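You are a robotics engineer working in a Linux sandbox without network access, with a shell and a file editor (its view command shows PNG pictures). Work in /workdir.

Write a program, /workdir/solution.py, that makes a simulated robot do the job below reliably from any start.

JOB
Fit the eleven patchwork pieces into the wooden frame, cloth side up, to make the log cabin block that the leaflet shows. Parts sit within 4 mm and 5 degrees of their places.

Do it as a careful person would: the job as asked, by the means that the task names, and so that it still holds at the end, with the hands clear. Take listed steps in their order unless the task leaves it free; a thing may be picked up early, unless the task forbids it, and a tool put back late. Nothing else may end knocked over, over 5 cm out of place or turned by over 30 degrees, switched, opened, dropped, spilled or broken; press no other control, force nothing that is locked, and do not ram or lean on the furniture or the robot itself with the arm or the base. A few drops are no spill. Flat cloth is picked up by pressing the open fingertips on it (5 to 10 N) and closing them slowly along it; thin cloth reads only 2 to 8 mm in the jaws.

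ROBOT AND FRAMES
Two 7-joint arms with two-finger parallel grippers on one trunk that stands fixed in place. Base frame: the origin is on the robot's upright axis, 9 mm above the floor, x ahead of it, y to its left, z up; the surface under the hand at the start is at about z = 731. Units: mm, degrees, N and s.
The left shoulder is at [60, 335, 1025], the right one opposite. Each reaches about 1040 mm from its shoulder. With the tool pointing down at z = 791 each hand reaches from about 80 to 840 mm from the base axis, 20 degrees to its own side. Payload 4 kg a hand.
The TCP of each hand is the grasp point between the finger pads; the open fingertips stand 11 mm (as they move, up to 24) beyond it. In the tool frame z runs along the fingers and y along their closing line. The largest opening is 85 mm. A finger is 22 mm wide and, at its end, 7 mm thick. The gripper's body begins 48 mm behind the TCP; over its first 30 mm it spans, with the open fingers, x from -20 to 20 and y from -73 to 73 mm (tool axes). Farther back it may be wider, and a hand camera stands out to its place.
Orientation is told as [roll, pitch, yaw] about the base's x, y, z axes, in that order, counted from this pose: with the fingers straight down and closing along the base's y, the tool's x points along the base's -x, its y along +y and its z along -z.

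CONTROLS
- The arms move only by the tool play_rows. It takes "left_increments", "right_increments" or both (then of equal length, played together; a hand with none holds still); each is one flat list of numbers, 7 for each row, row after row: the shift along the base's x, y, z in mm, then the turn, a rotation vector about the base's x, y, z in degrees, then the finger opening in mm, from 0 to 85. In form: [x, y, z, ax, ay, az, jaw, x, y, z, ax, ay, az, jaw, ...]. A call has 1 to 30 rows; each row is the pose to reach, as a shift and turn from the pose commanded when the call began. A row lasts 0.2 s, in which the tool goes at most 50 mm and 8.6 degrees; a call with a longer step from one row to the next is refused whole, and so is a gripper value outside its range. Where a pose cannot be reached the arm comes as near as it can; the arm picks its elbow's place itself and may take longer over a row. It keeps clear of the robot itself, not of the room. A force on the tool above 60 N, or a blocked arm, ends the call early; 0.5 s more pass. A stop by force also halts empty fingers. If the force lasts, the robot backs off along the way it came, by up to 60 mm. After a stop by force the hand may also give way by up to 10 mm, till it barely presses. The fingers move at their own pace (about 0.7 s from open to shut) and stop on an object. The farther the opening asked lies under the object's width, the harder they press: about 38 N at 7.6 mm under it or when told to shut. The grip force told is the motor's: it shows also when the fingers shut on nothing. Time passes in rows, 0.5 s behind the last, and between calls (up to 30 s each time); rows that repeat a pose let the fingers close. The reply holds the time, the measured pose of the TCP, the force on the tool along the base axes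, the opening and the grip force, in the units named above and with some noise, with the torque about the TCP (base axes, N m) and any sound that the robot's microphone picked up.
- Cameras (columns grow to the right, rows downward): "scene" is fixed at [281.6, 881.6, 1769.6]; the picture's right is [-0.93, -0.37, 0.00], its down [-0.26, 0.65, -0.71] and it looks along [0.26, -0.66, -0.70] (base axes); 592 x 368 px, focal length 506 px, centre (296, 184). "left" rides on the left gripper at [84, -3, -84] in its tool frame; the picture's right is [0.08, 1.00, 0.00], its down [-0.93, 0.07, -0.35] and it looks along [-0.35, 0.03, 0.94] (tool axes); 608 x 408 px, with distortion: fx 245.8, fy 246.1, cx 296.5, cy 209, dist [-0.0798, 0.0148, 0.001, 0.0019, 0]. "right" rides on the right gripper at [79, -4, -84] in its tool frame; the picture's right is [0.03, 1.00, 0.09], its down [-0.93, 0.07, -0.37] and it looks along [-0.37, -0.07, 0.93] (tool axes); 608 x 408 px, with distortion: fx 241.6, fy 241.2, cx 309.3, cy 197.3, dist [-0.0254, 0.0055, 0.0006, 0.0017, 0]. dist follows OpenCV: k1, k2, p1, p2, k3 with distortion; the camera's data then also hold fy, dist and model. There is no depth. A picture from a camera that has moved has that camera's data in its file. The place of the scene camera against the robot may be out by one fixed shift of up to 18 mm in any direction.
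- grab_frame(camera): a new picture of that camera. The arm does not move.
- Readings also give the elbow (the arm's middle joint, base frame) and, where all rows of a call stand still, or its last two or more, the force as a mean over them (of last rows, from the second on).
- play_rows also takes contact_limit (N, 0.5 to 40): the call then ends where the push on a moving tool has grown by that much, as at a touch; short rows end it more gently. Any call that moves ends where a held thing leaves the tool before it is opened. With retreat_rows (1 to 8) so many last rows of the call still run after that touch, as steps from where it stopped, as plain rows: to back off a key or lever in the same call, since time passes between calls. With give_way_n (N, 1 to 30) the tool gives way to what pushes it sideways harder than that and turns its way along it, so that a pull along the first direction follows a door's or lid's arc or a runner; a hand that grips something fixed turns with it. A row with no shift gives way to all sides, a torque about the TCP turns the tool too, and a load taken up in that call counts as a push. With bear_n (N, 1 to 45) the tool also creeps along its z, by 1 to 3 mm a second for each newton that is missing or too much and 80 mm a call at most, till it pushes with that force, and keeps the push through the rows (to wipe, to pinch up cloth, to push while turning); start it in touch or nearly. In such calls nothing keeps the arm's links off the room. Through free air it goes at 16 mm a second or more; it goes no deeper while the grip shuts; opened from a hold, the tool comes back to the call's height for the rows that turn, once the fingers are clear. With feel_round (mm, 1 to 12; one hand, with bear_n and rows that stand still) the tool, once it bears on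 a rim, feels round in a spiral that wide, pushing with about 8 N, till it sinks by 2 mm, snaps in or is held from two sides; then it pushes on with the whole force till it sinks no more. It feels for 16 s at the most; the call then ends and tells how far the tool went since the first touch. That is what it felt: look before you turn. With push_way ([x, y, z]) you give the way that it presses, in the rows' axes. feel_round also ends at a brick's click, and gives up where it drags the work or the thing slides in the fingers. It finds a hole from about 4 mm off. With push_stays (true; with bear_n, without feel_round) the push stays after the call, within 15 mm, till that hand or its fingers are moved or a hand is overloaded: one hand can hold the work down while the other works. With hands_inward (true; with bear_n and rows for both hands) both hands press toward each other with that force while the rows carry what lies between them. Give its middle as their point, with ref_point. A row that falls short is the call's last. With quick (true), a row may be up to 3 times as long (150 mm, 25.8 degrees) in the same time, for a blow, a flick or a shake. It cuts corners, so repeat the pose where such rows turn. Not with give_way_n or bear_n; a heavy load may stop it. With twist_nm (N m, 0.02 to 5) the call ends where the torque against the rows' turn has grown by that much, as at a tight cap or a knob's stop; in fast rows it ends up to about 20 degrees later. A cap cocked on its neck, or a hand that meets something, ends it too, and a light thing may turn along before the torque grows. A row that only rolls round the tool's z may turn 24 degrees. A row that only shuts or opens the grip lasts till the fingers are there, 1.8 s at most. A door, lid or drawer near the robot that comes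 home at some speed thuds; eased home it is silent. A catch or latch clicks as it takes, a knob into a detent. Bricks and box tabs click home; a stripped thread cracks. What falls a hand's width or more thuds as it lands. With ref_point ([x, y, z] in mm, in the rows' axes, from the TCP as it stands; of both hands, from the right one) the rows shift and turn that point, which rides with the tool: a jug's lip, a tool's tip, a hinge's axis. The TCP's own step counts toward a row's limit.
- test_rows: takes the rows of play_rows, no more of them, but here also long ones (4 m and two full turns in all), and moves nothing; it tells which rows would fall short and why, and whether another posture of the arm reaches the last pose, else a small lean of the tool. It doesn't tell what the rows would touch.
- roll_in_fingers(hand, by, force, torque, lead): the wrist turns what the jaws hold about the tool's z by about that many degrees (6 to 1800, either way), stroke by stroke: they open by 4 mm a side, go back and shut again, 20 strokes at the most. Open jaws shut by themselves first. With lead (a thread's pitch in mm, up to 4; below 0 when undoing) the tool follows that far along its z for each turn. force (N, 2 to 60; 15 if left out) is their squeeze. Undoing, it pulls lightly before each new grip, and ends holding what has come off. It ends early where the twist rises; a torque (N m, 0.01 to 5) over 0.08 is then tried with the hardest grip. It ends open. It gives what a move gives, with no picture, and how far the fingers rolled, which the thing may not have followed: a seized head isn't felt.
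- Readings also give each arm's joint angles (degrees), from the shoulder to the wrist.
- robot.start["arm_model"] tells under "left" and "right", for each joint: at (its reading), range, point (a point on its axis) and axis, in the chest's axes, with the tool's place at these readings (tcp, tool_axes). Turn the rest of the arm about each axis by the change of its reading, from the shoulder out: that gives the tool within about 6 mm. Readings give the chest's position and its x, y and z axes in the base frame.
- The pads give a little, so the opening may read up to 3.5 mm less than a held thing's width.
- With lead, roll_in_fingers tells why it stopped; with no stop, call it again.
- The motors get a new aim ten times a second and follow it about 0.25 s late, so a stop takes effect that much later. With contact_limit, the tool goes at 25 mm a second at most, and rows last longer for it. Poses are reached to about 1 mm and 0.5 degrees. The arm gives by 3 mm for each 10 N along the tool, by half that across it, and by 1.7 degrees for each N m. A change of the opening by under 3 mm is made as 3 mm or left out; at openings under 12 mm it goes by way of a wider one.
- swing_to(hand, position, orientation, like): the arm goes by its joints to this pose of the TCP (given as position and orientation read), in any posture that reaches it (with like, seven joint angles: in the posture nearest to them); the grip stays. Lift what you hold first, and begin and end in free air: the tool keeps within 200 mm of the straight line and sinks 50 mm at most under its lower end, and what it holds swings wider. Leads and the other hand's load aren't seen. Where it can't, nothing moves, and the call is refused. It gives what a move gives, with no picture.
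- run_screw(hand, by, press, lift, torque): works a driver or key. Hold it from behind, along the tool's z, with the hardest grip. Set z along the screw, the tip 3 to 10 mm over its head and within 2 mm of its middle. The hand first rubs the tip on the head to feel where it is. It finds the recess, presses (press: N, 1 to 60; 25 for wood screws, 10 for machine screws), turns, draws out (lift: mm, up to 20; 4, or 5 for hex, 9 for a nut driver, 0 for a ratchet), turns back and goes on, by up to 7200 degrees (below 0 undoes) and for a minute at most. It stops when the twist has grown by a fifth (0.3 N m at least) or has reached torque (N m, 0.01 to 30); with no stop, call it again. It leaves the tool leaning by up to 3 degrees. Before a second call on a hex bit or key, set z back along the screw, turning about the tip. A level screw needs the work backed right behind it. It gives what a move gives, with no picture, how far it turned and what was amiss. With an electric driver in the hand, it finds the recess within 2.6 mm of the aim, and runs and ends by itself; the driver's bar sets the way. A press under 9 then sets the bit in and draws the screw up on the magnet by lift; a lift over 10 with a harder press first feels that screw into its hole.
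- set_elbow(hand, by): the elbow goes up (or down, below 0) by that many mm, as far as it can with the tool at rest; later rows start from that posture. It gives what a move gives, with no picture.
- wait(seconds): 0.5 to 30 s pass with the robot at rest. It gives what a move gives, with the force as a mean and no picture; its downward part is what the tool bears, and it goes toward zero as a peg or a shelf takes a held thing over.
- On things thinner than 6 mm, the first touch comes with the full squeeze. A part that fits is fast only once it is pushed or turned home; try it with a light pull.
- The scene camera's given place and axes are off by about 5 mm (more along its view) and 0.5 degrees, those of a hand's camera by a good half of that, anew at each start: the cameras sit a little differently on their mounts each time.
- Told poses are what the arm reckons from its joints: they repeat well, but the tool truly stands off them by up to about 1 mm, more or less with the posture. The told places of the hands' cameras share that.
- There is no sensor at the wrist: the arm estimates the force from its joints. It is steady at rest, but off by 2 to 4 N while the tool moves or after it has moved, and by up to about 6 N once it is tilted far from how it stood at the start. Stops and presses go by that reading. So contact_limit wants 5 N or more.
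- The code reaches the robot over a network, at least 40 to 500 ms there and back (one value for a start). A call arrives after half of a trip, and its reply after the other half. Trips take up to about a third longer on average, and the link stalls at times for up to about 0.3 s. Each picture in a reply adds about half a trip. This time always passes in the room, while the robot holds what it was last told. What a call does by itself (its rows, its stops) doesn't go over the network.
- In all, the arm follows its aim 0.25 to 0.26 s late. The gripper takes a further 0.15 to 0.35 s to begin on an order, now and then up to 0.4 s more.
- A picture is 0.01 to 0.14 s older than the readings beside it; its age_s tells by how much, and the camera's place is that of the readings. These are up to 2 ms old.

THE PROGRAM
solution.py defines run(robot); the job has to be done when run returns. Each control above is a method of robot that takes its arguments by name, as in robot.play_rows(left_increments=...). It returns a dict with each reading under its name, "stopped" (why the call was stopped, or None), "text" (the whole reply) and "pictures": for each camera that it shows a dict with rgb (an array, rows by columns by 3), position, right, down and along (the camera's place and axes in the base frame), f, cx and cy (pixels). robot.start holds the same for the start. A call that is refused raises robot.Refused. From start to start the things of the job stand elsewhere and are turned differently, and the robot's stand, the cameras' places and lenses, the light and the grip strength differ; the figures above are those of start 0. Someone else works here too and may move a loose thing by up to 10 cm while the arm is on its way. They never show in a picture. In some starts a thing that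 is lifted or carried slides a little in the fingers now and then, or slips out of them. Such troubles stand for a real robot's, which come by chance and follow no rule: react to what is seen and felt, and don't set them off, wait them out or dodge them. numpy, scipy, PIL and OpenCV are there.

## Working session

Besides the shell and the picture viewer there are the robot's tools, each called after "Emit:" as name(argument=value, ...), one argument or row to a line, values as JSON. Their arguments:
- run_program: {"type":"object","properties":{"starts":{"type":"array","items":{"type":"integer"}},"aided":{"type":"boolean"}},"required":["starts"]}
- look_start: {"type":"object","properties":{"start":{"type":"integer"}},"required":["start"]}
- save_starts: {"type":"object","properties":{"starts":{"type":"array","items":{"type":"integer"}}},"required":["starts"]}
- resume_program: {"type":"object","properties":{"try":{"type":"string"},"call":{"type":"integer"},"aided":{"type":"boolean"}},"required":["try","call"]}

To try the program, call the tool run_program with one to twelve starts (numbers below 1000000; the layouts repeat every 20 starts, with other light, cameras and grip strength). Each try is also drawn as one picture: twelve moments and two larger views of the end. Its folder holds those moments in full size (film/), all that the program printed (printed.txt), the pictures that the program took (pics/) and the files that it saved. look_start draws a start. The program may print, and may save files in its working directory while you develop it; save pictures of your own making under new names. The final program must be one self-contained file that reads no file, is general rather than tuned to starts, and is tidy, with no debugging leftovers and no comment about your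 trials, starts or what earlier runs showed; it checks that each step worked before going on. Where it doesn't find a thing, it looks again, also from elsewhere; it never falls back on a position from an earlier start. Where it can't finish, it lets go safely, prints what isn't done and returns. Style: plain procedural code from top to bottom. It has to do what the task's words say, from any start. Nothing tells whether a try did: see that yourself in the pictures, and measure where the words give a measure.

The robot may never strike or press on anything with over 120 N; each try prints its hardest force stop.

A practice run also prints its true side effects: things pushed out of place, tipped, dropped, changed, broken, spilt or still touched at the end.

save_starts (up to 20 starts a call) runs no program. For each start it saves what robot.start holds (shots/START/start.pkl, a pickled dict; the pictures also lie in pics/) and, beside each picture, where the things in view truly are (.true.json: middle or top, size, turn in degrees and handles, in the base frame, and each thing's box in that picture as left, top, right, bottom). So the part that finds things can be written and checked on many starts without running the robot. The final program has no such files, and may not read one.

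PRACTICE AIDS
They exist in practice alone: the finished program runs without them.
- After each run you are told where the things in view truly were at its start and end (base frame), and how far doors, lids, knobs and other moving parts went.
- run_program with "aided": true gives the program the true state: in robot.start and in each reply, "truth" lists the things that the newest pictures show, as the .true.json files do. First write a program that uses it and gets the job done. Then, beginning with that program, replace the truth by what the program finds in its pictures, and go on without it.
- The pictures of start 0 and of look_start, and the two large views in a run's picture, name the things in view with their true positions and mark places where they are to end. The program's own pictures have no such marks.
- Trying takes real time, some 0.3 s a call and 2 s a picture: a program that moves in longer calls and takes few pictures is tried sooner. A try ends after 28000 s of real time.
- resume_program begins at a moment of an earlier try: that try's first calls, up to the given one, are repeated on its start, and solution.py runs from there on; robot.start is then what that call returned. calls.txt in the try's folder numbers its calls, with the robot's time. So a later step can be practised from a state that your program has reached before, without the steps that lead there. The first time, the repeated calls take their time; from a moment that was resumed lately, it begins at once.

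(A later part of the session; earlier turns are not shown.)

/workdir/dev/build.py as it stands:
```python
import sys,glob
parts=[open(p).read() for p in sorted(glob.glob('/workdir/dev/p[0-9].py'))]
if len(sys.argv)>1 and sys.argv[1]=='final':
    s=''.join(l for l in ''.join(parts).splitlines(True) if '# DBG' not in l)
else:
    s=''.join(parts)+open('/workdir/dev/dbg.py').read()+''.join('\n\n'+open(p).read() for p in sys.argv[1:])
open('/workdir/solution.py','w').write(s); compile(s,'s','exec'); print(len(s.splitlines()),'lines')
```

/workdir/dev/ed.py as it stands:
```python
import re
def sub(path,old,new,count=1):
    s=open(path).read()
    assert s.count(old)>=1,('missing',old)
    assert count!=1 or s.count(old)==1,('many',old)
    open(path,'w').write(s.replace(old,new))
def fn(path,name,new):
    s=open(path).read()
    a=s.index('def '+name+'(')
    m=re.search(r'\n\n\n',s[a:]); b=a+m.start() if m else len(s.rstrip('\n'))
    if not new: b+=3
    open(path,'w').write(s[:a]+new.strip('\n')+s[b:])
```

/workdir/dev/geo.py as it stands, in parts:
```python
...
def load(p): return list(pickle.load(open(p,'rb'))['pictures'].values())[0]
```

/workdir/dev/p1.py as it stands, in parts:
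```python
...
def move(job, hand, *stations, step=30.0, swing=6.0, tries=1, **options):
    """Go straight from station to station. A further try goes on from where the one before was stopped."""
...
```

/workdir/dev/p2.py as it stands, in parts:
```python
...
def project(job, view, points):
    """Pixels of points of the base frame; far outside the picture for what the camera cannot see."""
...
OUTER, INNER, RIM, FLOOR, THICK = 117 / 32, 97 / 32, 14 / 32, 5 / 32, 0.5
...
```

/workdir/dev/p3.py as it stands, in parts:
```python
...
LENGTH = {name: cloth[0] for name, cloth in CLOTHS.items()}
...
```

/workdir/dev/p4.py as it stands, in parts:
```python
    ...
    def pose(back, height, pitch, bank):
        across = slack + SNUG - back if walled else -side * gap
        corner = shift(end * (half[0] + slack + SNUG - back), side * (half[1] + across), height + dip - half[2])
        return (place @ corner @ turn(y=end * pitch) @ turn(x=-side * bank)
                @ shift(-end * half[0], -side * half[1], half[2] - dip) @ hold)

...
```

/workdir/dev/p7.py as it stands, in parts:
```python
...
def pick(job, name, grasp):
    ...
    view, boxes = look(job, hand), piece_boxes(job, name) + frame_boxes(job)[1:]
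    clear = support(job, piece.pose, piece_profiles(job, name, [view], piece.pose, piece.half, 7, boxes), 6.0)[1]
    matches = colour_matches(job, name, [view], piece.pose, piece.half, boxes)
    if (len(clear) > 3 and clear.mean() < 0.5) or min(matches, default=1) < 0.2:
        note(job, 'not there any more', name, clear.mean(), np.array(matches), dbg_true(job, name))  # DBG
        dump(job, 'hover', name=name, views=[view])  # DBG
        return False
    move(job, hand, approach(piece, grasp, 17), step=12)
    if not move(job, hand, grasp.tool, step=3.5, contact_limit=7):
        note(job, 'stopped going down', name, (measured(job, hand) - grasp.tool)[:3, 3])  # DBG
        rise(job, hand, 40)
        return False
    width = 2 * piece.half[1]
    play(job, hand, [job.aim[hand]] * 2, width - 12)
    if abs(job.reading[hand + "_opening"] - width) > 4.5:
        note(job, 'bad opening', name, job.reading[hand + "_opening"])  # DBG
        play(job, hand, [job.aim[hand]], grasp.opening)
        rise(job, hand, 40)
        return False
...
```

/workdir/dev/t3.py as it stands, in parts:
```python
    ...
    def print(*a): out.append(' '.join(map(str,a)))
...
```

```bash
cd /workdir; cat dev/p3.py
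```

```text
# --------------------------------------------- the board and its surroundings

BOARD = np.array([163.0, 378.0, 4.5])      # half sizes
PANEL = 52.0                               # half width of the leaflet's picture of the block from above

# For each cloth: its length in units, its redness and yellowness against grey, and how these vary with
# dye and light: most along a direction (in degrees), and less across it.
CLOTHS = {
    "beige": (6, (0.14, 0.25), 62, (0.17, 0.09)),
    "orange": (5, (0.33, 0.68), 78, (0.32, 0.15)),
    "purple": (5, (0.30, -0.50), 111, (0.20, 0.16)),
    "blue": (4, (-0.25, -0.58), 52, (0.24, 0.16)),
    "white": (4, (-0.02, -0.03), 56, (0.14, 0.06)),
    "pink": (3, (0.29, 0.04), 50, (0.16, 0.10)),
    "teal": (3, (-0.88, -0.49), 32, (0.38, 0.20)),
    "green": (2, (-0.52, 0.13), 21, (0.21, 0.19)),
    "yellow": (2, (0.11, 0.81), 85, (0.36, 0.15)),
    "cream": (1, (0.04, 0.15), 60, (0.14, 0.07)),
    "red": (1, (1.06, 0.52), 91, (0.48, 0.34)),
}
LENGTH = {name: cloth[0] for name, cloth in CLOTHS.items()}


def likeness(name, tone):
    """How well tones (against grey) suit a cloth, 0 to 1."""
    _, cloth, direction, spread = CLOTHS[name]
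    off = (tone[..., 1:] - np.float32(cloth)) @ np.float32(turn(z=direction)[:2, :2] / spread)
    return np.exp(-0.5 * (off ** 2).sum(-1))


def find_board(job, views, pose):
    """Note where the board lies, near a pose, by the outer side of its red edge."""
    walls = rim_walls(BOARD[0], BOARD[1], 0, -2 * BOARD[2], 25)
    for span in (16, 5):
        profiles = edge_profiles(job, views, pose, walls, span)
        for profile in profiles:
            profile.strength = np.maximum(-profile.outer[..., 1], 0)
        pose = snapped(job, voted(job, pose, profiles, level_steps(1.2 * span, 0.2 * span)), profiles, LEVEL)
    job.board = pose


def spirals():
    """All ways to lay the block: lists, from the outside in, of (length, middle, outward way) in units."""
    for quarter, sense in product(range(4), (1, -1)):
        low, high, places = np.array([-3.0, -3.0]), np.array([3.0, 3.0]), []
        for step in range(len(CLOTHS)):
            out = np.round(turn(z=90 * (quarter + sense * step))[:2, 0])
            size = high - low
            places.append((round(size @ np.abs(out[::-1])), (low + high) / 2 + out * (size - 1) / 2, out))
            low, high = low - np.minimum(out, 0), high - np.maximum(out, 0)
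        yield places


def find_panel(job, views):
    """The leaflet's picture of the block from above: a dark square band on white, upright on the leaning sheet."""
    pitch, best, pose = 1.5, 0.25, None
    sheet = job.board @ shift(BOARD[0] + 30, 0, -2 * BOARD[2]) @ turn(y=-62)
    grid = plane_grid(sheet @ shift(x=140), 190, 380, pitch)
    for view in views:
        rgb, seen = flattened(job, view, grid)
        light = tones(rgb)[..., 0]
        for half in PANEL * np.arange(0.88, 1.13, 0.03) / pitch:
            hole, square, around = (oblong(46, h, h, 0) for h in (half * INNER / OUTER, half, half + 3))
            score = mean_under(light, around - square) - mean_under(light, square - hole)
            score -= np.sqrt(np.abs(mean_under(light ** 2, square - hole) - mean_under(light, square - hole) ** 2))
            score *= mean_under(seen.astype(np.float32), around) > 0.999
            if score.max() > best:
                best, spot = score.max(), grid[np.unravel_index(score.argmax(), score.shape)]
                eye = eye_pose(job, view)[:3, 3]
                pose = sheet.copy()
                pose[:3, 3] = eye + (spot - eye) * PANEL / (half * pitch)
    if pose is None:
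        return None
    for span in (5, 3, 2):
        profiles = edge_profiles(job, views, pose, rim_walls(PANEL, PANEL, 0, 0, 13), span)
        for profile in profiles:
            profile.strength = np.maximum(profile.outer[..., 0], 0)
        pose = snapped(job, pose, profiles, np.array([0.2, 0.2, 0.2, 3, 1, 0.3]), span)
    return pose if support(job, pose, profiles)[1].mean() > 0.6 else None


def read_leaflet(job, views):
    """Note where the leaflet stands and which piece it shows where. Tells whether it could be read."""
    panel = find_panel(job, views)
    if panel is None:
        return False
    unit = PANEL / OUTER

    def tone_at(middle, half):
        grid = plane_grid(panel @ shift(*middle * unit), *half * unit, 1.0)
        shares = [(view, *flattened(job, view, grid)) for view in views]
        shares = [tones(rgb[seen].mean(0)) - job.grey[view.hand] for view, rgb, seen in shares if seen.all()]
        return np.mean(shares, 0) if shares else np.full(3, np.nan)

    margins = [tone_at(np.array(way) * (OUTER + 0.25), np.array([0.1, 0.1])) for way in ((0, 1), (0, -1), (-1, 0))]
    paper, readings = np.median(margins, 0), []
    for places in spirals():
        seen = [tone_at(middle, np.abs(out[::-1]) * (length - 1) / 2 + 0.3) - paper for length, middle, out in places]
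        names = []
        for length in range(6, 0, -1):
            pair = [name for name in CLOTHS if LENGTH[name] == length]
            names += max((pair, pair[::-1]), key=lambda order: sum(map(likeness, order, seen[len(names):])))
        readings.append((np.nan_to_num(np.mean(list(map(likeness, names, seen)))), names, places))
    readings.sort(key=lambda reading: -reading[0])
    job.margins = dict(leaflet=round(float(readings[0][0]), 2), second=round(float(readings[1][0]), 2))  # DBG
    if readings[0][0] < max(0.3, 1.3 * readings[1][0]):
        return False
    _, names, places = readings[0]
    job.places = {name: (middle, out) for name, (_, middle, out) in zip(names, places)}
    job.leaflet = (panel @ shift(82, 135, -20), np.array([154.0, 218.0, 24.0]))
    return True


def frame_boxes(job):
    """The floor and the four bars of the frame."""
    unit = job.unit
    bar = np.array([(OUTER - INNER) / 2, OUTER, RIM / 2]) * unit
    boxes = [(job.frame @ shift(z=FLOOR * unit / 2), np.array([INNER, INNER, FLOOR / 2]) * unit)]
    return boxes + [(job.frame @ turn(z=angle) @ shift((OUTER + INNER) / 2 * unit, 0, bar[2]), bar)
                    for angle in (0, 90, 180, 270)]


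def piece_boxes(job, without=None):
    return [(piece.pose, piece.half) for name, piece in job.pieces.items() if name != without]


def fixed_boxes(job):
    """Table, board and frame."""
    table = (job.board @ shift(z=-2 * BOARD[2] - 50), np.array([900.0, 900.0, 50.0]))
    return [table, (job.board @ shift(z=-BOARD[2]), BOARD)] + frame_boxes(job)


def find_clutter(job, views):
    """Note where other things stand beside the board: whatever no view shows as bare table."""
    pitch = 5.0
    grid = plane_grid(job.board @ shift(50, 0, -2 * BOARD[2]), 350, 700, pitch)
    bare, coloured = np.zeros(grid.shape[:2], bool), np.zeros(grid.shape[:2], bool)
    known = [(pose, half + 6) for pose, half in fixed_boxes(job)[1:] + piece_boxes(job) + [job.leaflet]]
    for view in views:
        rgb, seen = flattened(job, view, grid)
        free = ~behind(eye_pose(job, view)[:3, 3], grid, known)
        strength = np.linalg.norm((tones(rgb) - job.grey[view.hand])[..., 1:], axis=-1)
        blobs = cv2.morphologyEx((seen & free & (strength > 0.35)).astype(np.uint8), cv2.MORPH_OPEN, np.ones((3, 3)))
        # This fills in labels, and what the fingers hide.
        blobs = cv2.morphologyEx(blobs, cv2.MORPH_CLOSE, np.ones((25, 25))) > 0
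        bare |= seen & free & (strength < 0.22) & ~blobs
        coloured |= free & blobs
    taken = cv2.morphologyEx((coloured & ~bare).astype(np.uint8), cv2.MORPH_OPEN, np.ones((7, 7)))
    count, labels, stats, _ = cv2.connectedComponentsWithStats(cv2.dilate(taken, np.ones((1, 7))))
    job.clutter = []
    job.dbg = bare, coloured, taken  # DBG
    for label in range(1, count):
        (x, y), (length, width), angle = cv2.minAreaRect(grid[labels == label][:, :2].astype(np.float32))
        height = 60.0 if stats[label, cv2.CC_STAT_AREA] * pitch ** 2 < 9000 else 350.0
        if min(length, width) > 1.6 * job.unit:
            job.clutter.append((shift(x, y, grid[0, 0, 2] + height / 2) @ turn(z=angle),
                                np.array([length + 24, width + 24, height]) / 2))


# -------------------------------------------------------------- the pieces

def half_sizes(job, name, on_edge=False):
    across = (THICK, 1.0) if on_edge else (1.0, THICK)
    return np.array([LENGTH[name], *across]) * job.unit / 2


def heights(points, boxes):
    """The height of the highest top face of the boxes over or under each point."""
    highest = np.full(len(points), -np.inf)
    for pose, half in boxes:
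        local, up = carried(inverse(pose), points), pose[2, :3]
        rise = (half[2] - local[:, 2]) / up[2]
        inside = (np.abs(local[:, :2] + rise[:, None] * up[:2]) <= half[:2]).all(1)
        highest = np.where(inside, np.maximum(highest, points[:, 2] + rise), highest)
    return highest


def settled(pose, half, boxes):
    """The pose in which a piece with its middle over the same spot rests on the boxes."""
    flat = shift(*pose[:2, 3]) @ turn(z=heading(pose[:3, 0]))
    x, y = np.meshgrid(np.linspace(-1, 1, 41) * (half[0] - 2), np.linspace(-1, 1, 17) * (half[1] - 2))
    underside, rest = np.stack([x.ravel(), y.ravel(), np.full(x.size, -half[2])], 1), flat
    for _ in range(2):
        ground = carried(rest, underside)
        ground[:, 2] = heights(ground, boxes)
        if np.ptp(ground[:, 2]) < 0.1:
            return flat @ shift(z=ground[0, 2] + half[2])
        planes = ConvexHull(np.vstack([carried(inverse(flat), ground), [0, 0, 0]])).equations
        planes = planes[planes[:, 2] > 0.6]
        plane = planes[(planes[:, 3] / planes[:, 2]).argmax()]
        sine = np.hypot(*plane[:2])
        lean = np.array([-plane[1], plane[0]]) / max(sine, 1e-9) * np.degrees(np.arcsin(sine))
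        rest = flat @ shift(z=(half[2] - plane[3]) / plane[2]) @ turn(*lean)
    return rest


def resting(pose, half, boxes):
    """The different ways in which a piece can rest on the boxes about here: level, or leaning on something."""
    poses = [shift(*pose[:2, 3], heights(pose[None, :3, 3], boxes)[0] + half[2]) @ turn(z=heading(pose[:3, 0]))]
    for x, y in ((0, 0), (7, 0), (-7, 0), (0, 7), (0, -7)):
        rest = settled(pose @ shift(x, y), half, boxes)
        rest[:2, 3] = pose[:2, 3]
        if all(np.abs((carried(rest, CORNERS * half) - carried(other, CORNERS * half))[:, 2]).max() > 2.5
               for other in poses):
            poses.append(rest)
    return poses


def piece_walls(half):
    return rim_walls(half[0], half[1], half[2], -half[2], 12)


def piece_profiles(job, name, views, pose, half, span, boxes):
    """Edge profiles of a piece, keeping the changes that have its colour on their inner side."""
    profiles = edge_profiles(job, views, pose, piece_walls(half), span, boxes)
    contrast = 0.6 + 3 * np.hypot(*CLOTHS[name][1])
    for profile in profiles:
        inside, top = (likeness(name, tone) for tone in profile.insides)
        outside = likeness(name, profile.insides[0] + profile.outer)
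        profile.strength *= np.clip(4 * top, 0.1, 1) * np.clip(1.6 + 2 * (inside - outside), 0.3, 1) / contrast
    return profiles


def colour_matches(job, name, views, pose, half, boxes):
    """For each square of a piece's top in sight, how well its colour suits the cloth, 0 to 1."""
    matches = []
    for view, cell in product(views, np.arange(LENGTH[name]) - (LENGTH[name] - 1) / 2):
        grid = plane_grid(pose @ shift(cell * job.unit, 0, half[2]), job.unit / 2 - 3, half[1] - 3, 2.0)
        rgb, seen = flattened(job, view, grid)
        if seen.mean() > 0.6 and not behind(eye_pose(job, view)[:3, 3], grid[::4, ::4], boxes).any():
            matches.append(min(1.0, 2.5 * likeness(name, tones(rgb[seen].mean(0)) - job.grey[view.hand])))
    return matches


def conviction(job, name, views, pose, half, boxes):
    """How surely the views show the piece at this pose, 0 to 1: edges on all sides, and its colour on top."""
    index, clear = support(job, pose, piece_profiles(job, name, views, pose, half, 2.5, boxes))
    outward = piece_walls(half)[index, 2]
    sides = [clear[outward @ way > 0.5] for way in ((1, 0, 0), (-1, 0, 0), (0, 1, 0), (0, -1, 0))]
    sides = [side.mean() if len(side) else 0.35 for side in sides]
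    colours = colour_matches(job, name, views, pose, half, boxes)
    job.why = (np.array(sides), np.array(colours))  # DBG
    return (np.mean(sides) + min(sides) / 2) / 1.5 * np.mean(colours) if colours else 0.0


def fit_from(job, name, views, pose, half, far):
    """The piece as the views show it within so many mm of a pose: pose, half sizes, conviction, whether level."""
    level = np.abs(pose[2, :2]) @ half[:2] < 1.0
    boxes = [(other, size - 1.0) for other, size in frame_boxes(job)[1:] + piece_boxes(job, name)
             if np.linalg.norm(other[:2, 3] - pose[:2, 3]) < half[0] + size.max() + 60]
    spots = carried(pose, np.array([[-1, 0, 0], [0, 0, 0], [1, 0, 0]]) * half)
    views = [view for view in views if sampled(view.clear, project(job, view, spots)).any()]
    views = sorted(views, key=lambda view: np.linalg.norm(view.told[:3, 3] - pose[:3, 3]))[:4]
    for reach in (far, 3.0) if views else ():
        span = np.ceil(1.2 * reach * views[0].focal[0] / np.linalg.norm(views[0].told[:3, 3] - pose[:3, 3])) + 2
        profiles = piece_profiles(job, name, views, pose, half, span, boxes if reach < 7 else ())
        lengthwise = np.outer(np.linspace(-2 * reach, 2 * reach, 81), [*pose[:2, 0], 0, 0, 0, 0])
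        for steps in (level_steps(reach, min(18.0, 40 * reach / half[0])), lengthwise):
            pose = snapped(job, voted(job, pose, profiles, steps), profiles, LEVEL if level else LEANING)
    return SimpleNamespace(pose=pose, half=half, level=level, conviction=conviction(job, name, views, pose, half, boxes))


def fit_piece(job, name, views, guess, far=10.0, on_edge=False):
    """The best of the fits from all the ways in which the piece can rest near a guess."""
    half = half_sizes(job, name, on_edge)
    under = fixed_boxes(job) + [(p.pose, p.half) for other, p in job.pieces.items() if other != name and p.level]
    fits = [fit_from(job, name, views, pose, half, far) for pose in resting(guess, half, under)]
    for piece in fits:
        if not piece.level:
            piece.conviction *= 0.96
        elif abs(settled(piece.pose, half, under)[2, 3] - piece.pose[2, 3]) > 3:
            piece.conviction *= 0.85
    return max(fits, key=lambda piece: piece.conviction)


def outline_maps(job, views, grid, pitch):
    """Tones on a level grid and their changes along its columns and rows, mostly from the view most overhead."""
    total, weights = np.zeros(grid.shape[:2] + (9,), np.float32), np.zeros(grid.shape[:2] + (1,), np.float32)
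    for view in views:
        eye = eye_pose(job, view)[:3, 3]
        pixels = project(job, view, grid)
        seen = (sampled(view.clear, pixels) > 0.99) & ~behind(eye, grid, [job.leaflet])
        seen = cv2.erode(seen.astype(np.uint8), np.ones((5, 5), np.uint8))
        rgb = cv2.GaussianBlur(view.rgb, (0, 0), 0.4 * pitch * view.focal[0] / (eye[2] - grid[0, 0, 2]))
        tone = tones(sampled(rgb, pixels)) - job.grey[view.hand]
        distance = np.linalg.norm(grid - eye, axis=-1)
        weight = (seen * ((eye[2] - grid[..., 2]) / distance) ** 12 * (300 / distance) ** 4)[..., None]
        total += weight * np.dstack([tone, 2 * np.gradient(tone, axis=1), 2 * np.gradient(tone, axis=0)])
        weights += weight
    return np.split(total / np.maximum(weights, 1e-20), 3, axis=-1)


def likely_places(job, names, views, area, half_x, half_y, on_edge=False):
    """For each of the pieces, the few poses within an area at which outlines and colours suit it best."""
    pitch = job.unit / 16
    wide, tall = half_sizes(job, names[0], on_edge)[1:]
    grid = plane_grid(area @ shift(z=2 * tall), half_x, half_y, pitch)
    tone, by_column, by_row = outline_maps(job, views, grid, pitch)
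    size = tone.shape[1::-1]
    free = clearance(grid - [0, 0, tall], frame_boxes(job) + piece_boxes(job)) > 2
    colour = {name: free * np.sqrt(likeness(name, cv2.GaussianBlur(tone, (0, 0), 0.3 * wide / pitch))) for name in names}
    best = {name: np.zeros(tone.shape[:2] + (2,), np.float32) for name in names}

    def moved(image, way):
        return cv2.warpAffine(image, np.float32([[1, 0, -way[0]], [0, 1, -way[1]]]), size, flags=cv2.INTER_NEAREST)

    def edges(normal, half_length):
        change = by_column * np.float32(normal[0]) + by_row * np.float32(normal[1])
        change = mean_under(change, oblong(8, 0.5, half_length, heading(normal)))
        change = np.sqrt(change ** 2 @ np.float32([1, 2, 2]))
        return cv2.dilate(change / (change + 0.12), np.ones((2, 2), np.uint8))

    for angle in np.arange(0, 180, 3.0):
        along, across = turn(z=angle)[:2, :2].T
        flanks, ends = edges(across, 7), edges(along, wide / pitch - 1)
        flanks = np.sqrt(moved(flanks, across * wide / pitch) * moved(flanks, -across * wide / pitch))
        for name in names:
            length = LENGTH[name]
            cells = flanks * colour[name]
            score = np.mean([moved(cells, along * (16 * k - 8 * (length - 1))) for k in range(length)], 0)
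            score *= np.sqrt(moved(ends, along * 8 * length) * moved(ends, -along * 8 * length))
            better = score > best[name][..., 0]
            best[name][better] = np.stack([score[better], np.full(better.sum(), angle)], 1)
    places = {name: [] for name in names}
    for name in names:
        score = best[name][..., 0].copy()
        while len(places[name]) < 4 and score.max() > max(0.06, 0.45 * best[name][..., 0].max()):
            row, column = np.unravel_index(score.argmax(), score.shape)
            angle = heading(area[:3, 0]) + best[name][row, column, 1]
            places[name].append(shift(*grid[row, column]) @ turn(z=angle) @ shift(z=-tall))
            cv2.circle(score, (int(column), int(row)), 7, 0, -1)
    return places


SURE = 0.72


def search_pieces(job, names, views, area, half_x, half_y, on_edge=False):
    """Look for these pieces in an area and note those that are found. Gives the doubtful finds, the best first."""
    found = []
    for name, guesses in likely_places(job, names, views, area, half_x, half_y, on_edge).items():
        for guess in guesses:
            found.append((name, fit_piece(job, name, views, guess, on_edge=on_edge)))
            if found[-1][1].conviction > 0.88:
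                break
    job.dbg = found  # DBG
    found.sort(key=lambda entry: -entry[1].conviction - 0.03 * LENGTH[entry[0]])
    for name, piece in found:
        if piece.conviction > SURE and unclaimed(job, name, piece):
            job.pieces[name] = piece
    return [(name, piece) for name, piece in found if piece.conviction > 0.25 and unclaimed(job, name, piece)]


def unclaimed(job, name, piece):
    """Whether a piece is still missing, and no other one is known to lie where it seems to."""
    core = carried(piece.pose, np.linspace([4 - piece.half[0], 0, 0], [piece.half[0] - 4, 0, 0], 20))
    return name not in job.pieces and clearance(core, piece_boxes(job)).min() > 0


def clearance(points, boxes):
    """How far each point is from the nearest of the boxes; below zero inside one."""
    nearest = np.full(np.shape(points)[:-1], np.inf)
    for pose, half in boxes:
        beyond = np.abs(carried(inverse(pose), points)) - half
        nearest = np.minimum(nearest, np.linalg.norm(np.maximum(beyond, 0), axis=-1) + np.minimum(beyond.max(-1), 0))
    return nearest
```

```bash
cd /workdir; cat > dev/e.py <<'E'
from ed import *
p='dev/p3.py'
fn(p,'half_sizes','''
def half_sizes(job, name):
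    return np.array([LENGTH[name], 1.0, THICK]) * job.unit / 2
''')
sub(p,', on_edge=False','',0)
sub(p,', on_edge=on_edge','',0)
sub(p,', on_edge','',0)
sub('dev/p7.py','''    if not move(job, hand, grasp.tool, step=3.5, contact_limit=7):
''','''    move(job, hand, grasp.tool, step=3.5, contact_limit=7)
    if np.linalg.norm((job.aim[hand] - grasp.tool)[:3, 3]) > 2:
''')
E
python3 dev/e.py; grep -n on_edge dev/p*.py; python3 dev/build.py
```

```text
1986 lines
```

```bash
cd /workdir; cat > dev/e.py <<'E'
from ed import *
sub('dev/p7.py','''    move(job, hand, grasp.tool, step=3.5, contact_limit=7)
    if np.linalg.norm((job.aim[hand] - grasp.tool)[:3, 3]) > 2:
''','''    if not move(job, hand, grasp.tool, step=3.5, contact_limit=7):
''')
E
python3 dev/e.py; python3 dev/build.py
```

```text
1985 lines
```

Emit:
run_program(
  starts=[58,218,217,207,209,211],
)

```text
start 58: the program ran to its end; ended at 4744 s after 1624 calls; force stops 0; side effects: none; picture: runs/026_start58/film.png
truly, at the start (base frame, mm): red patchwork square middle [548.0, -180.0, 751.0], turned 128.0 degrees; cream patchwork square middle [540.0, 302.0, 751.0], turned -84.0 degrees; yellow patchwork strip middle [834.0, -105.0, 751.0], turned -80.0 degrees; green patchwork strip middle [780.0, 330.0, 751.0], turned -100.0 degrees; teal patchwork strip middle [777.0, -229.0, 751.0], turned -178.0 degrees; pink patchwork strip middle [667.0, 136.0, 751.0], turned 36.0 degrees; white patchwork strip middle [669.0, 207.0, 751.0], turned 23.0 degrees; blue patchwork strip middle [562.0, -276.0, 751.0], turned -12.0 degrees; purple patchwork strip middle [610.0, 324.0, 751.0], turned 133.0 degrees; orange patchwork strip middle [742.0, -306.0, 751.0], turned -176.0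 degrees; beige patchwork strip middle [736.0, -358.0, 751.0], turned -172.0 degrees; wooden block frame middle [684.0, -22.0, 750.0], turned -84.0 degrees; red-edged project board middle [684.0, -22.0, 738.0], turned -84.0 degrees
truly, at the end (base frame, mm): cream patchwork square middle [699.0, -36.0, 756.0], turned -175.0 degrees; yellow patchwork strip middle [666.0, -23.0, 756.0], turned -84.0 degrees; green patchwork strip middle [677.0, 29.0, 756.0], turned -174.0 degrees; pink patchwork strip middle [705.0, -68.0, 756.0], turned 6.0 degrees; white patchwork strip middle [634.0, -26.0, 756.0], turned 96.0 degrees; blue patchwork strip middle [674.0, 61.0, 756.0], turned 6.0 degrees; orange patchwork strip middle [707.0, -100.0, 756.0], turned -174.0 degrees; beige patchwork strip middle [601.0, -28.0, 756.0], turned -84.0 degrees; orange thread reel middle [398.0, 679.0, 751.0], turned -84.0 degrees; case middle [602.0, 724.0, 758.0], turned -84.0 degrees
rouble: the red piece was not found
[2789] doubtful red [928.9 405.7 741.8] 0.03 
[2800] doubtful red [693.3   5.8 772.1] 0.13 
[2813] doubtful red [693.3   4.1 772.1] 0.26 
[2849] doubtful red [693.8   3.6 772.1] 0.28 
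[2882] doubtful red [693.5   4.  772.1] 0.13 
[2916] doubtful red [695.7   2.9 772.1] 0.31 
[2945] doubtful red [917.2 430.5 741.8] 0.15 
[3028] doubtful red [695.    3.7 772.1] 0.22 
Trouble: the red piece was not found
[3074] doubtful red [694.3  -1.3 772.1] 0.18 
[3115] doubtful red [695.1   3.8 772.1] 0.27 
[3145] doubtful red [694.4   3.3 772.1] 0.19 
[3183] doubtful red [695.7   3.  772.1] 0.31 
[3212] doubtful red [920.9 440.4 741.8] 0.14 
[3290] doubtful red [693.4  -4.7 772.1] 0.23 
Trouble: the red piece was not found
[3341] doubtful red [701.4   0.4 768.6] 0.16 
[3386] doubtful red [701.8  11.5 773.5] 0.3 
[3411] doubtful red [702.3  -0.1 755.9] 0.17 
[3442] doubtful red [693.8  -1.6 774. ] 0.22 
[3472] doubtful red [920.3 438.1 741.8] 0.1 
[3557] doubtful red [690.   -6.9 772.1] 0.14 
Trouble: the red piece was not found
[3604] doubtful red [701.9   4.7 755.9] 0.23 
[3651] doubtful red [691.5  -2.3 765.7] 0.2 
[3680] doubtful red [695.7   2.7 772.1] 0.25 
[3715] doubtful red [695.5   3.2 772.1] 0.23 
[3745] doubtful red [921.8 439.2 741.8] 0.07 
[3827] doubtful red [692.9   0.1 768.6] 0.2 
Trouble: the red piece was not found
[3884] doubtful red [702.9   5.2 755.9] 0.2 
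[3924] doubtful red [694.3  -4.3 772.1] 0.2 
[3956] doubtful red [695.4   2.4 772.1] 0.24 
[3987] doubtful red [702.3   0.4 755.9] 0.17 
[4017] doubtful red [917.1 430.9 741.8] 0.16 
[4097] doubtful red [693.8  -2.4 772.4] 0.33 
Trouble: the red piece was not found
[4191] doubtful red [942.9 416.7 741.8] 0.1 
[4200] doubtful red [691.7   4.3 772.1] 0.17 
[4214] doubtful red [693.7   0.  772.1] 0.24 
[4226] doubtful red [693.4  -3.  774.3] 0.26 
[4265] doubtful red [693.3   3.5 772.1] 0.32 
[4299] doubtful red [697.    2.5 772.1] 0.19 
[4329] doubtful red [703.5  -2.2 772.9] 0.2 
[4363] doubtful red [911.7 428.6 741.8] 0.06 
Trouble: the red piece was not found
[4486] doubtful red [694.2  -1.4 772.1] 0.17 
[4526] doubtful red [693.    2.4 772.1] 0.23 
[4561] doubtful red [693.9   4.4 772.1] 0.16 
[4595] doubtful red [695.7   3.1 772.1] 0.31 
[4624] doubtful red [921.1 438.3 741.8] 0.05 
[4712] doubtful red [693.5   6.  767.2] 0.16 
Trouble: the red piece was not found
{'leaflet': 0.88, 'second': 0.46, 'frame': 0.92, 'confirm': 0.91, 'colour': 1.0}
Not fitted: red

start 218: the program ran to its end; ended at 703 s after 369 calls; force stops 0; side effects: none; picture: runs/026_start218/film.png
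truly, at the start (base frame, mm): red patchwork square middle [548.0, -180.0, 751.0], turned 128.0 degrees; cream patchwork square middle [540.0, 302.0, 751.0], turned -84.0 degrees; yellow patchwork strip middle [834.0, -105.0, 751.0], turned -80.0 degrees; green patchwork strip middle [780.0, 330.0, 751.0], turned -100.0 degrees; teal patchwork strip middle [777.0, -229.0, 751.0], turned -178.0 degrees; pink patchwork strip middle [667.0, 136.0, 751.0], turned 36.0 degrees; white patchwork strip middle [669.0, 207.0, 751.0], turned 23.0 degrees; blue patchwork strip middle [562.0, -276.0, 751.0], turned -12.0 degrees; purple patchwork strip middle [610.0, 324.0, 751.0], turned 133.0 degrees; orange patchwork strip middle [742.0, -306.0, 751.0], turned -176.0 degrees; beige patchwork strip middle [736.0, -358.0, 751.0], turned -172.0 degrees; wooden block frame middle [684.0, -22.0, 750.0], turned -84.0 degrees; red-edged project board middle [684.0, -22.0, 738.0], turned -84.0 degrees
truly, at the end (base frame, mm): cream patchwork square middle [701.0, -38.0, 756.0], turned -175.0 degrees; yellow patchwork strip middle [666.0, -23.0, 756.0], turned -85.0 degrees; green patchwork strip middle [679.0, 27.0, 756.0], turned -175.0 degrees; teal patchwork strip middle [732.0, -3.0, 756.0], turned -86.0 degrees; pink patchwork strip middle [703.0, -71.0, 756.0], turned 5.0 degrees; white patchwork strip middle [634.0, -26.0, 756.0], turned 95.0 degrees; blue patchwork strip middle [676.0, 59.0, 756.0], turned 5.0 degrees; purple patchwork strip middle [764.0, 0.0, 756.0], turned -86.0 degrees; orange patchwork strip middle [707.0, -103.0, 756.0], turned -175.0 degrees; beige patchwork strip middle [602.0, -29.0, 756.0], turned -85.0 degrees
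[100] bearings 0.8 32.39 missing [] 1
[121] sight beige right 0.77 [-0.2 -0.2 -0. ] True 
[451] confirm green 0.39 0.49 [-1.8  1.1 -0.  -0. ] 
[462] indirect yellow grasp None slide ('right', 8, array([ 10.9, -59. ]))
[484] indirect yellow grasp None slide ('right', 6, array([  5.1, -28.3]))
[503] indirect yellow grasp None slide ('right', 3, array([-31.9,  -5.8]))
[519] indirect yellow grasp ('right', 10, 6) slide None
[528] set aside yellow [ -49.7 -170.9   29.9]
{'leaflet': 0.86, 'second': 0.45, 'frame': 0.93, 'confirm': 0.49, 'colour': 1.0}
All eleven pieces are fitted.

start 217: the program ran to its end; ended at 756 s after 361 calls; force stops 0; side effects: none; picture: runs/026_start217/film.png
truly, at the start (base frame, mm): red patchwork square middle [571.0, 116.0, 751.0], turned -48.0 degrees; cream patchwork square middle [532.0, 10.0, 751.0], turned 27.0 degrees; yellow patchwork strip middle [708.0, 311.0, 751.0], turned 6.0 degrees; green patchwork strip middle [665.0, -280.0, 751.0], turned -91.0 degrees; teal patchwork strip middle [836.0, -38.0, 751.0], turned -100.0 degrees; pink patchwork strip middle [777.0, -295.0, 751.0], turned -178.0 degrees; white patchwork strip middle [669.0, 158.0, 751.0], turned 178.0 degrees; blue patchwork strip middle [496.0, -265.0, 749.0], turned 91.0 degrees; purple patchwork strip middle [673.0, -355.0, 751.0], turned 166.0 degrees; orange patchwork strip middle [752.0, 245.0, 751.0], turned -170.0 degrees; beige patchwork strip middle [642.0, -434.0, 751.0], turned -174.0 degrees; wooden block frame middle [681.0, -64.0, 750.0], turned -94.0 degrees; red-edged project board middle [681.0, -64.0, 738.0], turned -94.0 degrees; orange thread reel middle [504.0, 668.0, 751.0], turned -90.0 degrees
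truly, at the end (base frame, mm): red patchwork square middle [697.0, -50.0, 757.0], turned -94.0 degrees; cream patchwork square middle [695.0, -83.0, 757.0], turned -4.0 degrees; yellow patchwork strip middle [663.0, -62.0, 757.0], turned 86.0 degrees; green patchwork strip middle [684.0, -13.0, 757.0], turned -4.0 degrees; teal patchwork strip middle [733.0, -50.0, 757.0], turned -94.0 degrees; pink patchwork strip middle [694.0, -117.0, 757.0], turned 176.0 degrees; white patchwork strip middle [630.0, -59.0, 757.0], turned 86.0 degrees; blue patchwork strip middle [686.0, 20.0, 757.0], turned 176.0 degrees; purple patchwork strip middle [766.0, -54.0, 757.0], turned 86.0 degrees; orange patchwork strip middle [690.0, -149.0, 757.0], turned 176.0 degrees; beige patchwork strip middle [597.0, -57.0, 757.0], turned -94.0 degrees; orange thread reel middle [504.0, 668.0, 751.0], turned -90.0 degrees; pattern binder middle [890.0, -563.0, 895.0], turned -93.0 degrees; case middle [725.0, 691.0, 758.0], turned -94.0 degrees
[14] swung left [ -29.8    5.7   11.6   98.4   -1.2   76.  -138.3] [  3.2  12.2  -3.   92.2   0.7  75.6 113.6]
[124] bearings 0.83 33.33 missing [] 2
[290] indirect blue grasp ('right', -5, 4) slide None
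[303] set aside blue [-123.1 -240.3   30.8]
[459] indirect teal grasp None slide ('right', 8, array([ -4.7, -59.8]))
[488] direct teal right 15.78 [-17.5   0.   25.7] 42.33
[670] confirm cream 0.15 0.9 [-0.1 -0.2 -0.   2.9] 
[693] corrected cream [ 0.   0.1 -0.   3.7]
{'leaflet': 0.85, 'second': 0.45, 'frame': 0.99, 'confirm': 0.74, 'colour': 1.0}
All eleven pieces are fitted.

start 207: the program ran to its end; ended at 729 s after 378 calls; force stops 0; side effects: none; picture: runs/026_start207/film.png
truly, at the start (base frame, mm): red patchwork square middle [510.0, 118.0, 762.0], turned 34.0 degrees; cream patchwork square middle [526.0, 288.0, 762.0], turned -104.0 degrees; yellow patchwork strip middle [741.0, -116.0, 762.0], turned -22.0 degrees; green patchwork strip middle [813.0, 379.0, 762.0], turned 4.0 degrees; teal patchwork strip middle [728.0, 217.0, 762.0], turned -172.0 degrees; pink patchwork strip middle [848.0, -204.0, 759.0], turned 86.0 degrees; white patchwork strip middle [646.0, 353.0, 762.0], turned 4.0 degrees; blue patchwork strip middle [538.0, -179.0, 762.0], turned 90.0 degrees; purple patchwork strip middle [697.0, -194.0, 762.0], turned -37.0 degrees; orange patchwork strip middle [825.0, 459.0, 758.0], turned 151.0 degrees; beige patchwork strip middle [654.0, -325.0, 760.0], turned 163.0 degrees; wooden block frame middle [669.0, 68.0, 761.0], turned -89.0 degrees; red-edged project board middle [669.0, 68.0, 749.0], turned -89.0 degrees
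truly, at the end (base frame, mm): red patchwork square middle [683.0, 84.0, 767.0], turned 1.0 degrees; cream patchwork square middle [684.0, 51.0, 767.0], turned -178.0 degrees; yellow patchwork strip middle [652.0, 66.0, 767.0], turned 92.0 degrees; green patchwork strip middle [667.0, 115.0, 767.0], turned 2.0 degrees; teal patchwork strip middle [716.0, 85.0, 767.0], turned 91.0 degrees; pink patchwork strip middle [685.0, 19.0, 767.0], turned 2.0 degrees; white patchwork strip middle [621.0, 66.0, 767.0], turned -88.0 degrees; blue patchwork strip middle [666.0, 146.0, 767.0], turned 2.0 degrees; purple patchwork strip middle [748.0, 85.0, 767.0], turned 92.0 degrees; orange patchwork strip middle [687.0, -12.0, 767.0], turned -178.0 degrees; beige patchwork strip middle [590.0, 65.0, 767.0], turned 92.0 degrees; pattern binder middle [910.0, -428.0, 914.0], turned -85.0 degrees; case middle [669.0, 832.0, 772.0], turned -65.0 degrees
[103] bearings 0.8 31.39 missing [] 2
[118] indirect beige grasp ('right', 0, 0) slide None
[133] set aside beige [ -37.8 -350.    28.4]
[196] indirect orange grasp ('left', -10, 14) slide ('left', 1, array([-13.9, -25.2]))
[428] indirect pink grasp None slide ('right', 3, array([-32.3,   2. ]))
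[447] indirect pink grasp ('right', -5, 3) slide None
[456] set aside pink [ -30.1 -213.8   31.1]
{'leaflet': 0.87, 'second': 0.43, 'frame': 1.0, 'confirm': 0.87, 'colour': 1.0}
All eleven pieces are fitted.

start 209: the program ran to its end; ended at 688 s after 337 calls; force stops 0; side effects: none; picture: runs/026_start209/film.png
truly, at the start (base frame, mm): red patchwork square middle [496.0, 228.0, 755.0], turned -130.0 degrees; cream patchwork square middle [503.0, 5.0, 755.0], turned -109.0 degrees; yellow patchwork strip middle [800.0, 335.0, 755.0], turned 0.0 degrees; green patchwork strip middle [637.0, -97.0, 755.0], turned 12.0 degrees; teal patchwork strip middle [618.0, 233.0, 755.0], turned -164.0 degrees; pink patchwork strip middle [756.0, -133.0, 755.0], turned -170.0 degrees; white patchwork strip middle [495.0, -204.0, 755.0], turned 161.0 degrees; blue patchwork strip middle [680.0, 358.0, 755.0], turned 157.0 degrees; purple patchwork strip middle [685.0, -195.0, 755.0], turned 177.0 degrees; orange patchwork strip middle [727.0, 442.0, 755.0], turned 16.0 degrees; beige patchwork strip middle [758.0, -289.0, 755.0], turned -39.0 degrees; wooden block frame middle [648.0, 76.0, 754.0], turned -88.0 degrees; red-edged project board middle [648.0, 76.0, 742.0], turned -88.0 degrees
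truly, at the end (base frame, mm): red patchwork square middle [663.0, 93.0, 760.0], turned -178.0 degrees; cream patchwork square middle [665.0, 59.0, 760.0], turned -88.0 degrees; yellow patchwork strip middle [629.0, 76.0, 760.0], turned -88.0 degrees; green patchwork strip middle [645.0, 129.0, 760.0], turned 2.0 degrees; teal patchwork strip middle [699.0, 94.0, 760.0], turned -88.0 degrees; pink patchwork strip middle [665.0, 25.0, 760.0], turned -178.0 degrees; white patchwork strip middle [595.0, 75.0, 760.0], turned 92.0 degrees; blue patchwork strip middle [645.0, 163.0, 760.0], turned -178.0 degrees; purple patchwork strip middle [733.0, 96.0, 760.0], turned -88.0 degrees; orange patchwork strip middle [668.0, -8.0, 760.0], turned 2.0 degrees; beige patchwork strip middle [562.0, 75.0, 760.0], turned -88.0 degrees; pattern binder middle [887.0, -461.0, 888.0], turned -92.0 degrees
[114] bearings 0.87 33.97 missing [] 1
[476] sight green right 0.09 [4.9 3.2 0. ] True 
{'leaflet': 0.92, 'second': 0.47, 'frame': 0.99, 'confirm': 0.71, 'colour': 1.0}
All eleven pieces are fitted.

start 211: the program ran to its end; ended at 647 s after 362 calls; force stops 0; side effects: none; picture: runs/026_start211/film.png
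truly, at the start (base frame, mm): red patchwork square middle [489.0, 81.0, 757.0], turned 82.0 degrees; cream patchwork square middle [534.0, -228.0, 757.0], turned -89.0 degrees; yellow patchwork strip middle [797.0, 205.0, 756.0], turned 127.0 degrees; green patchwork strip middle [731.0, -240.0, 757.0], turned -5.0 degrees; teal patchwork strip middle [733.0, -299.0, 757.0], turned -21.0 degrees; pink patchwork strip middle [607.0, 95.0, 757.0], turned -170.0 degrees; white patchwork strip middle [631.0, 328.0, 754.0], turned -64.0 degrees; blue patchwork strip middle [512.0, -324.0, 757.0], turned 133.0 degrees; purple patchwork strip middle [577.0, 238.0, 757.0], turned 159.0 degrees; orange patchwork strip middle [684.0, -350.0, 757.0], turned -14.0 degrees; beige patchwork strip middle [660.0, -424.0, 757.0], turned -178.0 degrees; wooden block frame middle [633.0, -75.0, 756.0], turned -89.0 degrees; red-edged project board middle [633.0, -75.0, 744.0], turned -89.0 degrees
truly, at the end (base frame, mm): red patchwork square middle [649.0, -56.0, 762.0], turned 92.0 degrees; cream patchwork square middle [651.0, -90.0, 762.0], turned 1.0 degrees; yellow patchwork strip middle [616.0, -71.0, 762.0], turned 91.0 degrees; green patchwork strip middle [632.0, -19.0, 762.0], turned 1.0 degrees; teal patchwork strip middle [686.0, -55.0, 762.0], turned -89.0 degrees; pink patchwork strip middle [652.0, -124.0, 762.0], turned -179.0 degrees; white patchwork strip middle [582.0, -74.0, 762.0], turned -89.0 degrees; blue patchwork strip middle [631.0, 14.0, 762.0], turned -179.0 degrees; purple patchwork strip middle [720.0, -53.0, 762.0], turned -89.0 degrees; orange patchwork strip middle [653.0, -158.0, 762.0], turned 1.0 degrees; beige patchwork strip middle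 [548.0, -74.0, 762.0], turned -89.0 degrees; case middle [609.0, 675.0, 765.0], turned -89.0 degrees; pattern binder middle [889.0, -610.0, 891.0], turned -89.0 degrees; tomato pincushion middle [905.0, 333.0, 760.0]
[100] bearings 0.83 34.05 missing ['cream'] 1
[209] not there any more purple 0.0 [0. 0. 0. 0. 0.] 
[214] sight purple left 0.01 [ -2.3 -22.2   0. ] True 
[309] indirect white grasp ('left', 0, 0) slide None
[319] set aside white [  0.1 275.   26.7]
[499] indirect yellow grasp ('left', 5, 4) slide None
[510] set aside yellow [ 17.  211.9  30.5]
{'leaflet': 0.82, 'second': 0.44, 'frame': 1.0, 'confirm': 0.68, 'colour': 1.0}
All eleven pieces are fitted.
```

```bash
cd /workdir; head -32 runs/026_start58/printed.txt; ls runs/026_start58; ls runs/026_start58/pics | sed -n 1,400p | grep png | tr '\n' ' '
```

```text
[25] swung right [ -95.8   44.1 -116.4   77.5   44.5  117.3  175.3] [  3.9  12.1  -2.   92.2   0.3  75.6 114. ]
[122] bearings 0.83 32.42 missing [] 1
[276] SLIP stopped in row 3  [ 562.8 -275.6  809.6]
Trouble: the blue piece slipped out of the fingers
[497] indirect yellow grasp None slide ('right', 8, array([ 10.9, -59. ]))
[520] indirect yellow grasp None slide ('right', 4, array([-21.9, -31.8]))
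[537] indirect yellow grasp None slide ('right', 2, array([-31.9,  -5.9]))
[553] indirect yellow grasp ('right', 10, 6) slide None
[562] set aside yellow [ -50.3 -170.9   29.8]
[711] SLIP stopped in row 12 [690.1 -12.3 816.3]
Trouble: the red piece slipped out of the fingers
[721] sight red right 0.21 [-0.8  3.4  1.3] False 
[741] doubtful red [701.7   2.9 755.9] 0.18 
[755] doubtful red [701.5   4.1 755.9] 0.21 
[795] doubtful red [693.5   2.  772.1] 0.23 
[828] doubtful red [695.9   3.3 772.1] 0.23 
[863] doubtful red [695.8   3.1 772.1] 0.26 
[892] doubtful red [920.5 439.4 741.8] 0.13 
[977] doubtful red [692.8  -2.  772.1] 0.16 
Trouble: the red piece was not found
[1026] doubtful red [695.4   1.9 772.1] 0.19 
[1068] doubtful red [693.6   3.7 772.1] 0.35 
[1103] doubtful red [698.3   5.6 771. ] 0.21 
[1138] doubtful red [695.7   2.9 772.1] 0.31 
[1169] doubtful red [921.  426.9 741.8] 0.18 
[1255] doubtful red [693.4  -0.3 772.2] 0.18 
Trouble: the red piece was not found
[1346] doubtful red [960.7 415.9 741.8] 0.06 
[1357] doubtful red [695.6   3.4 772.1] 0.28 
[1382] doubtful red [694.6   3.4 772.1] 0.38 
[1426] doubtful red [701.4  -0.1 764.9] 0.2 
[1456] doubtful red [697.5   3.3 771. ] 0.21 
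calls.txt
d0721_sight.pkl
d4744_end.pkl
film
film.png
pics
printed.txt
solution.py
000_left.png 000_right.png 000_scene.png 033_left.png 037_left.png 039_left.png 042_left.png 044_left.png 047_left.png 049_left.png 052_left.png 054_left.png 061_right.png 063_right.png 066_right.png 068_right.png 071_right.png 073_right.png 076_right.png 078_right.png 093_right.png 096_right.png 1001_left.png 1004_right.png 1008_left.png 100_right.png 1010_left.png 1012_left.png 1014_left.png 1018_right.png 1023_left.png 1025_left.png 1027_left.png 1029_left.png 1032_right.png 1035_left.png 1037_left.png 1039_left.png 1041_left.png 1044_right.png 1047_left.png 1049_left.png 104_right.png 1051_left.png 1054_right.png 1057_left.png 1060_right.png 1063_left.png 1066_right.png 106_right.png 1070_left.png 1073_right.png 1075_right.png 1078_left.png 1080_left.png 1082_left.png 1085_right.png 1087_right.png 1089_right.png 1092_left.png 1094_left.png 1096_left.png 1098_left.png 1100_left.png 1102_left.png 1104_left.png 1106_left.png 1109_right.png 1113_left.png 1116_left.png 1118_left.png 1122_right.png 1126_left.png 1128_left.png 1130_left.png 1132_left.png 1135_right.png 1138_left.png 1140_left.png 1142_left.png 1144_left.png 1147_right.png 1150_left.png 1152_left.png 1154_left.png 1157_right.png 1162_left.png 1165_right.png 1168_left.png 1172_right.png 1175_left.png 1177_left.png 1179_left.png 1182_right.png 1185_left.png 1187_left.png 1189_left.png 1192_right.png 1196_left.png 1198_left.png 1200_left.png 1202_left.png 1206_right.png 1210_left.png 1212_left.png 1214_left.png 1218_right.png 121_right.png 1221_left.png 1223_left.png 1225_left.png 1227_left.png 1230_right.png 1233_left.png 1235_left.png 1237_left.png 1240_right.png 1247_left.png 124_right.png 1250_right.png 1253_left.png 1256_right.png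 1258_right.png 1260_right.png 1263_left.png 1266_right.png 1269_left.png 126_right.png 1272_left.png 1274_left.png 1277_right.png 1281_left.png 1285_right.png 1287_right.png 1289_right.png 1293_left.png 1295_left.png 1297_left.png 1299_left.png 1302_right.png 1305_left.png 1307_left.png 1309_left.png 130_right.png 1312_right.png 1315_left.png 1317_left.png 1319_left.png 1322_right.png 1325_left.png 1328_right.png 1332_left.png 1335_right.png 1338_left.png 1340_left.png 1342_left.png 1345_right.png 1348_left.png 134_right.png 1350_left.png 1352_left.png 1355_right.png 1359_left.png 1363_right.png 1365_right.png 1368_right.png 1372_left.png 1374_left.png 1376_left.png 1378_left.png 1381_right.png 1385_left.png 1387_left.png 1389_left.png 1391_left.png 1394_right.png 1397_left.png 1399_left.png 1401_left.png 1404_right.png 1409_left.png 1412_right.png 1415_left.png 1418_right.png 1420_right.png 1422_right.png 1424_right.png 1427_left.png 1430_right.png 1433_left.png 1435_left.png 1437_left.png 1439_left.png 1442_right.png 1447_left.png 1449_left.png 1451_left.png 1455_right.png 1459_left.png 1461_left.png 
```

```bash
cd /workdir; export OMP_NUM_THREADS=1; cat dev/mont.py; cat dev/t9.py; cat > dev/a.py <<'E'
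from lib import *
d=pickle.load(open('runs/026_start58/d0721_sight.pkl','rb')); job=d['job']; print(d['call'])
ims=[]
for v in d['views']:
    c=project(job,v,d['last'].pose[:3,3]).astype(int)
    im=v.rgb.astype(np.uint8)[max(c[1]-70,0):c[1]+70,c[0]-70:c[0]+70,::-1]
    ims.append(cv2.resize(im,(500,500),interpolation=cv2.INTER_CUBIC))
cv2.imwrite('dev/v.png',np.hstack(ims))
E
python3 dev/a.py; awk '$0 ~ / 7[01][0-9]\./' runs/026_start58/calls.txt | head -20 | cut -c1-150
```

```text
import pickle,cv2,numpy as np,sys
def mont(ims,cols,scale=1.0,out='dev/v.png'):
    ims=[cv2.resize(i,(ims[0].shape[1],ims[0].shape[0])) for i in ims]
    while len(ims)%cols: ims.append(ims[0]*0)
    m=np.vstack([np.hstack(ims[i:i+cols]) for i in range(0,len(ims),cols)])
    cv2.imwrite(out,cv2.resize(m,None,fx=scale,fy=scale,interpolation=cv2.INTER_CUBIC if scale>1 else cv2.INTER_AREA)[:,:,::-1])
if __name__=='__main__':
    d=sys.argv[1]
    mont([list(pickle.load(open(f'{d}/{n}.pkl','rb'))['pictures'].values())[0]['rgb'] for n in sys.argv[4:]],int(sys.argv[2]),float(sys.argv[3]))
from lib import *
from PIL import Image
def loadviews(job,folder,upto):
    out=[]
    for f in sorted(glob.glob(folder+'/pics/*.json')):
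        b=os.path.basename(f)[:-5]
        if 'true' in b: continue
        n,h=b.split('_')
        if h=='scene' or not 0<int(n)<=upto: continue
        p=json.load(open(f)); p['rgb']=np.array(Image.open(f[:-5]+'.png').convert('RGB'))
        out.append(make_view(job,h,p,85.)); out[-1].tag=b
    return out
if __name__=='__main__':
    folder=f'runs/{sys.argv[1]}'
    d=pickle.load(open(glob.glob(folder+'/d*end.pkl')[0],'rb')); job=d['job']; T=d['T']
    V=loadviews(job,folder,56); t=T['pattern']; print(t, job.clutter)
    ims=[]
    for v in V[:9]:
        im=v.rgb.astype(np.uint8).copy()
        drawbox(job,v,im,shift(*t['centre'])@turn(z=t['yaw']),np.array(t['size'])/2)
        for b in job.clutter: drawbox(job,v,im,*b,(255,0,0))
        ims.append(im)
    Image.fromarray(np.vstack([np.hstack(ims[3*i:3*i+3]) for i in range(3)])).resize((1368,918)).save('dev/v.png')
398
385 703.5 s play_rows
386 703.6 s grab_frame
387 704.6 s play_rows
388 706.1 s play_rows
389 707.5 s play_rows
390 707.5 s grab_frame
391 708.8 s play_rows
392 711.4 s play_rows
393 715.8 s play_rows
394 715.9 s grab_frame
395 717.8 s play_rows
396 717.9 s grab_frame
```

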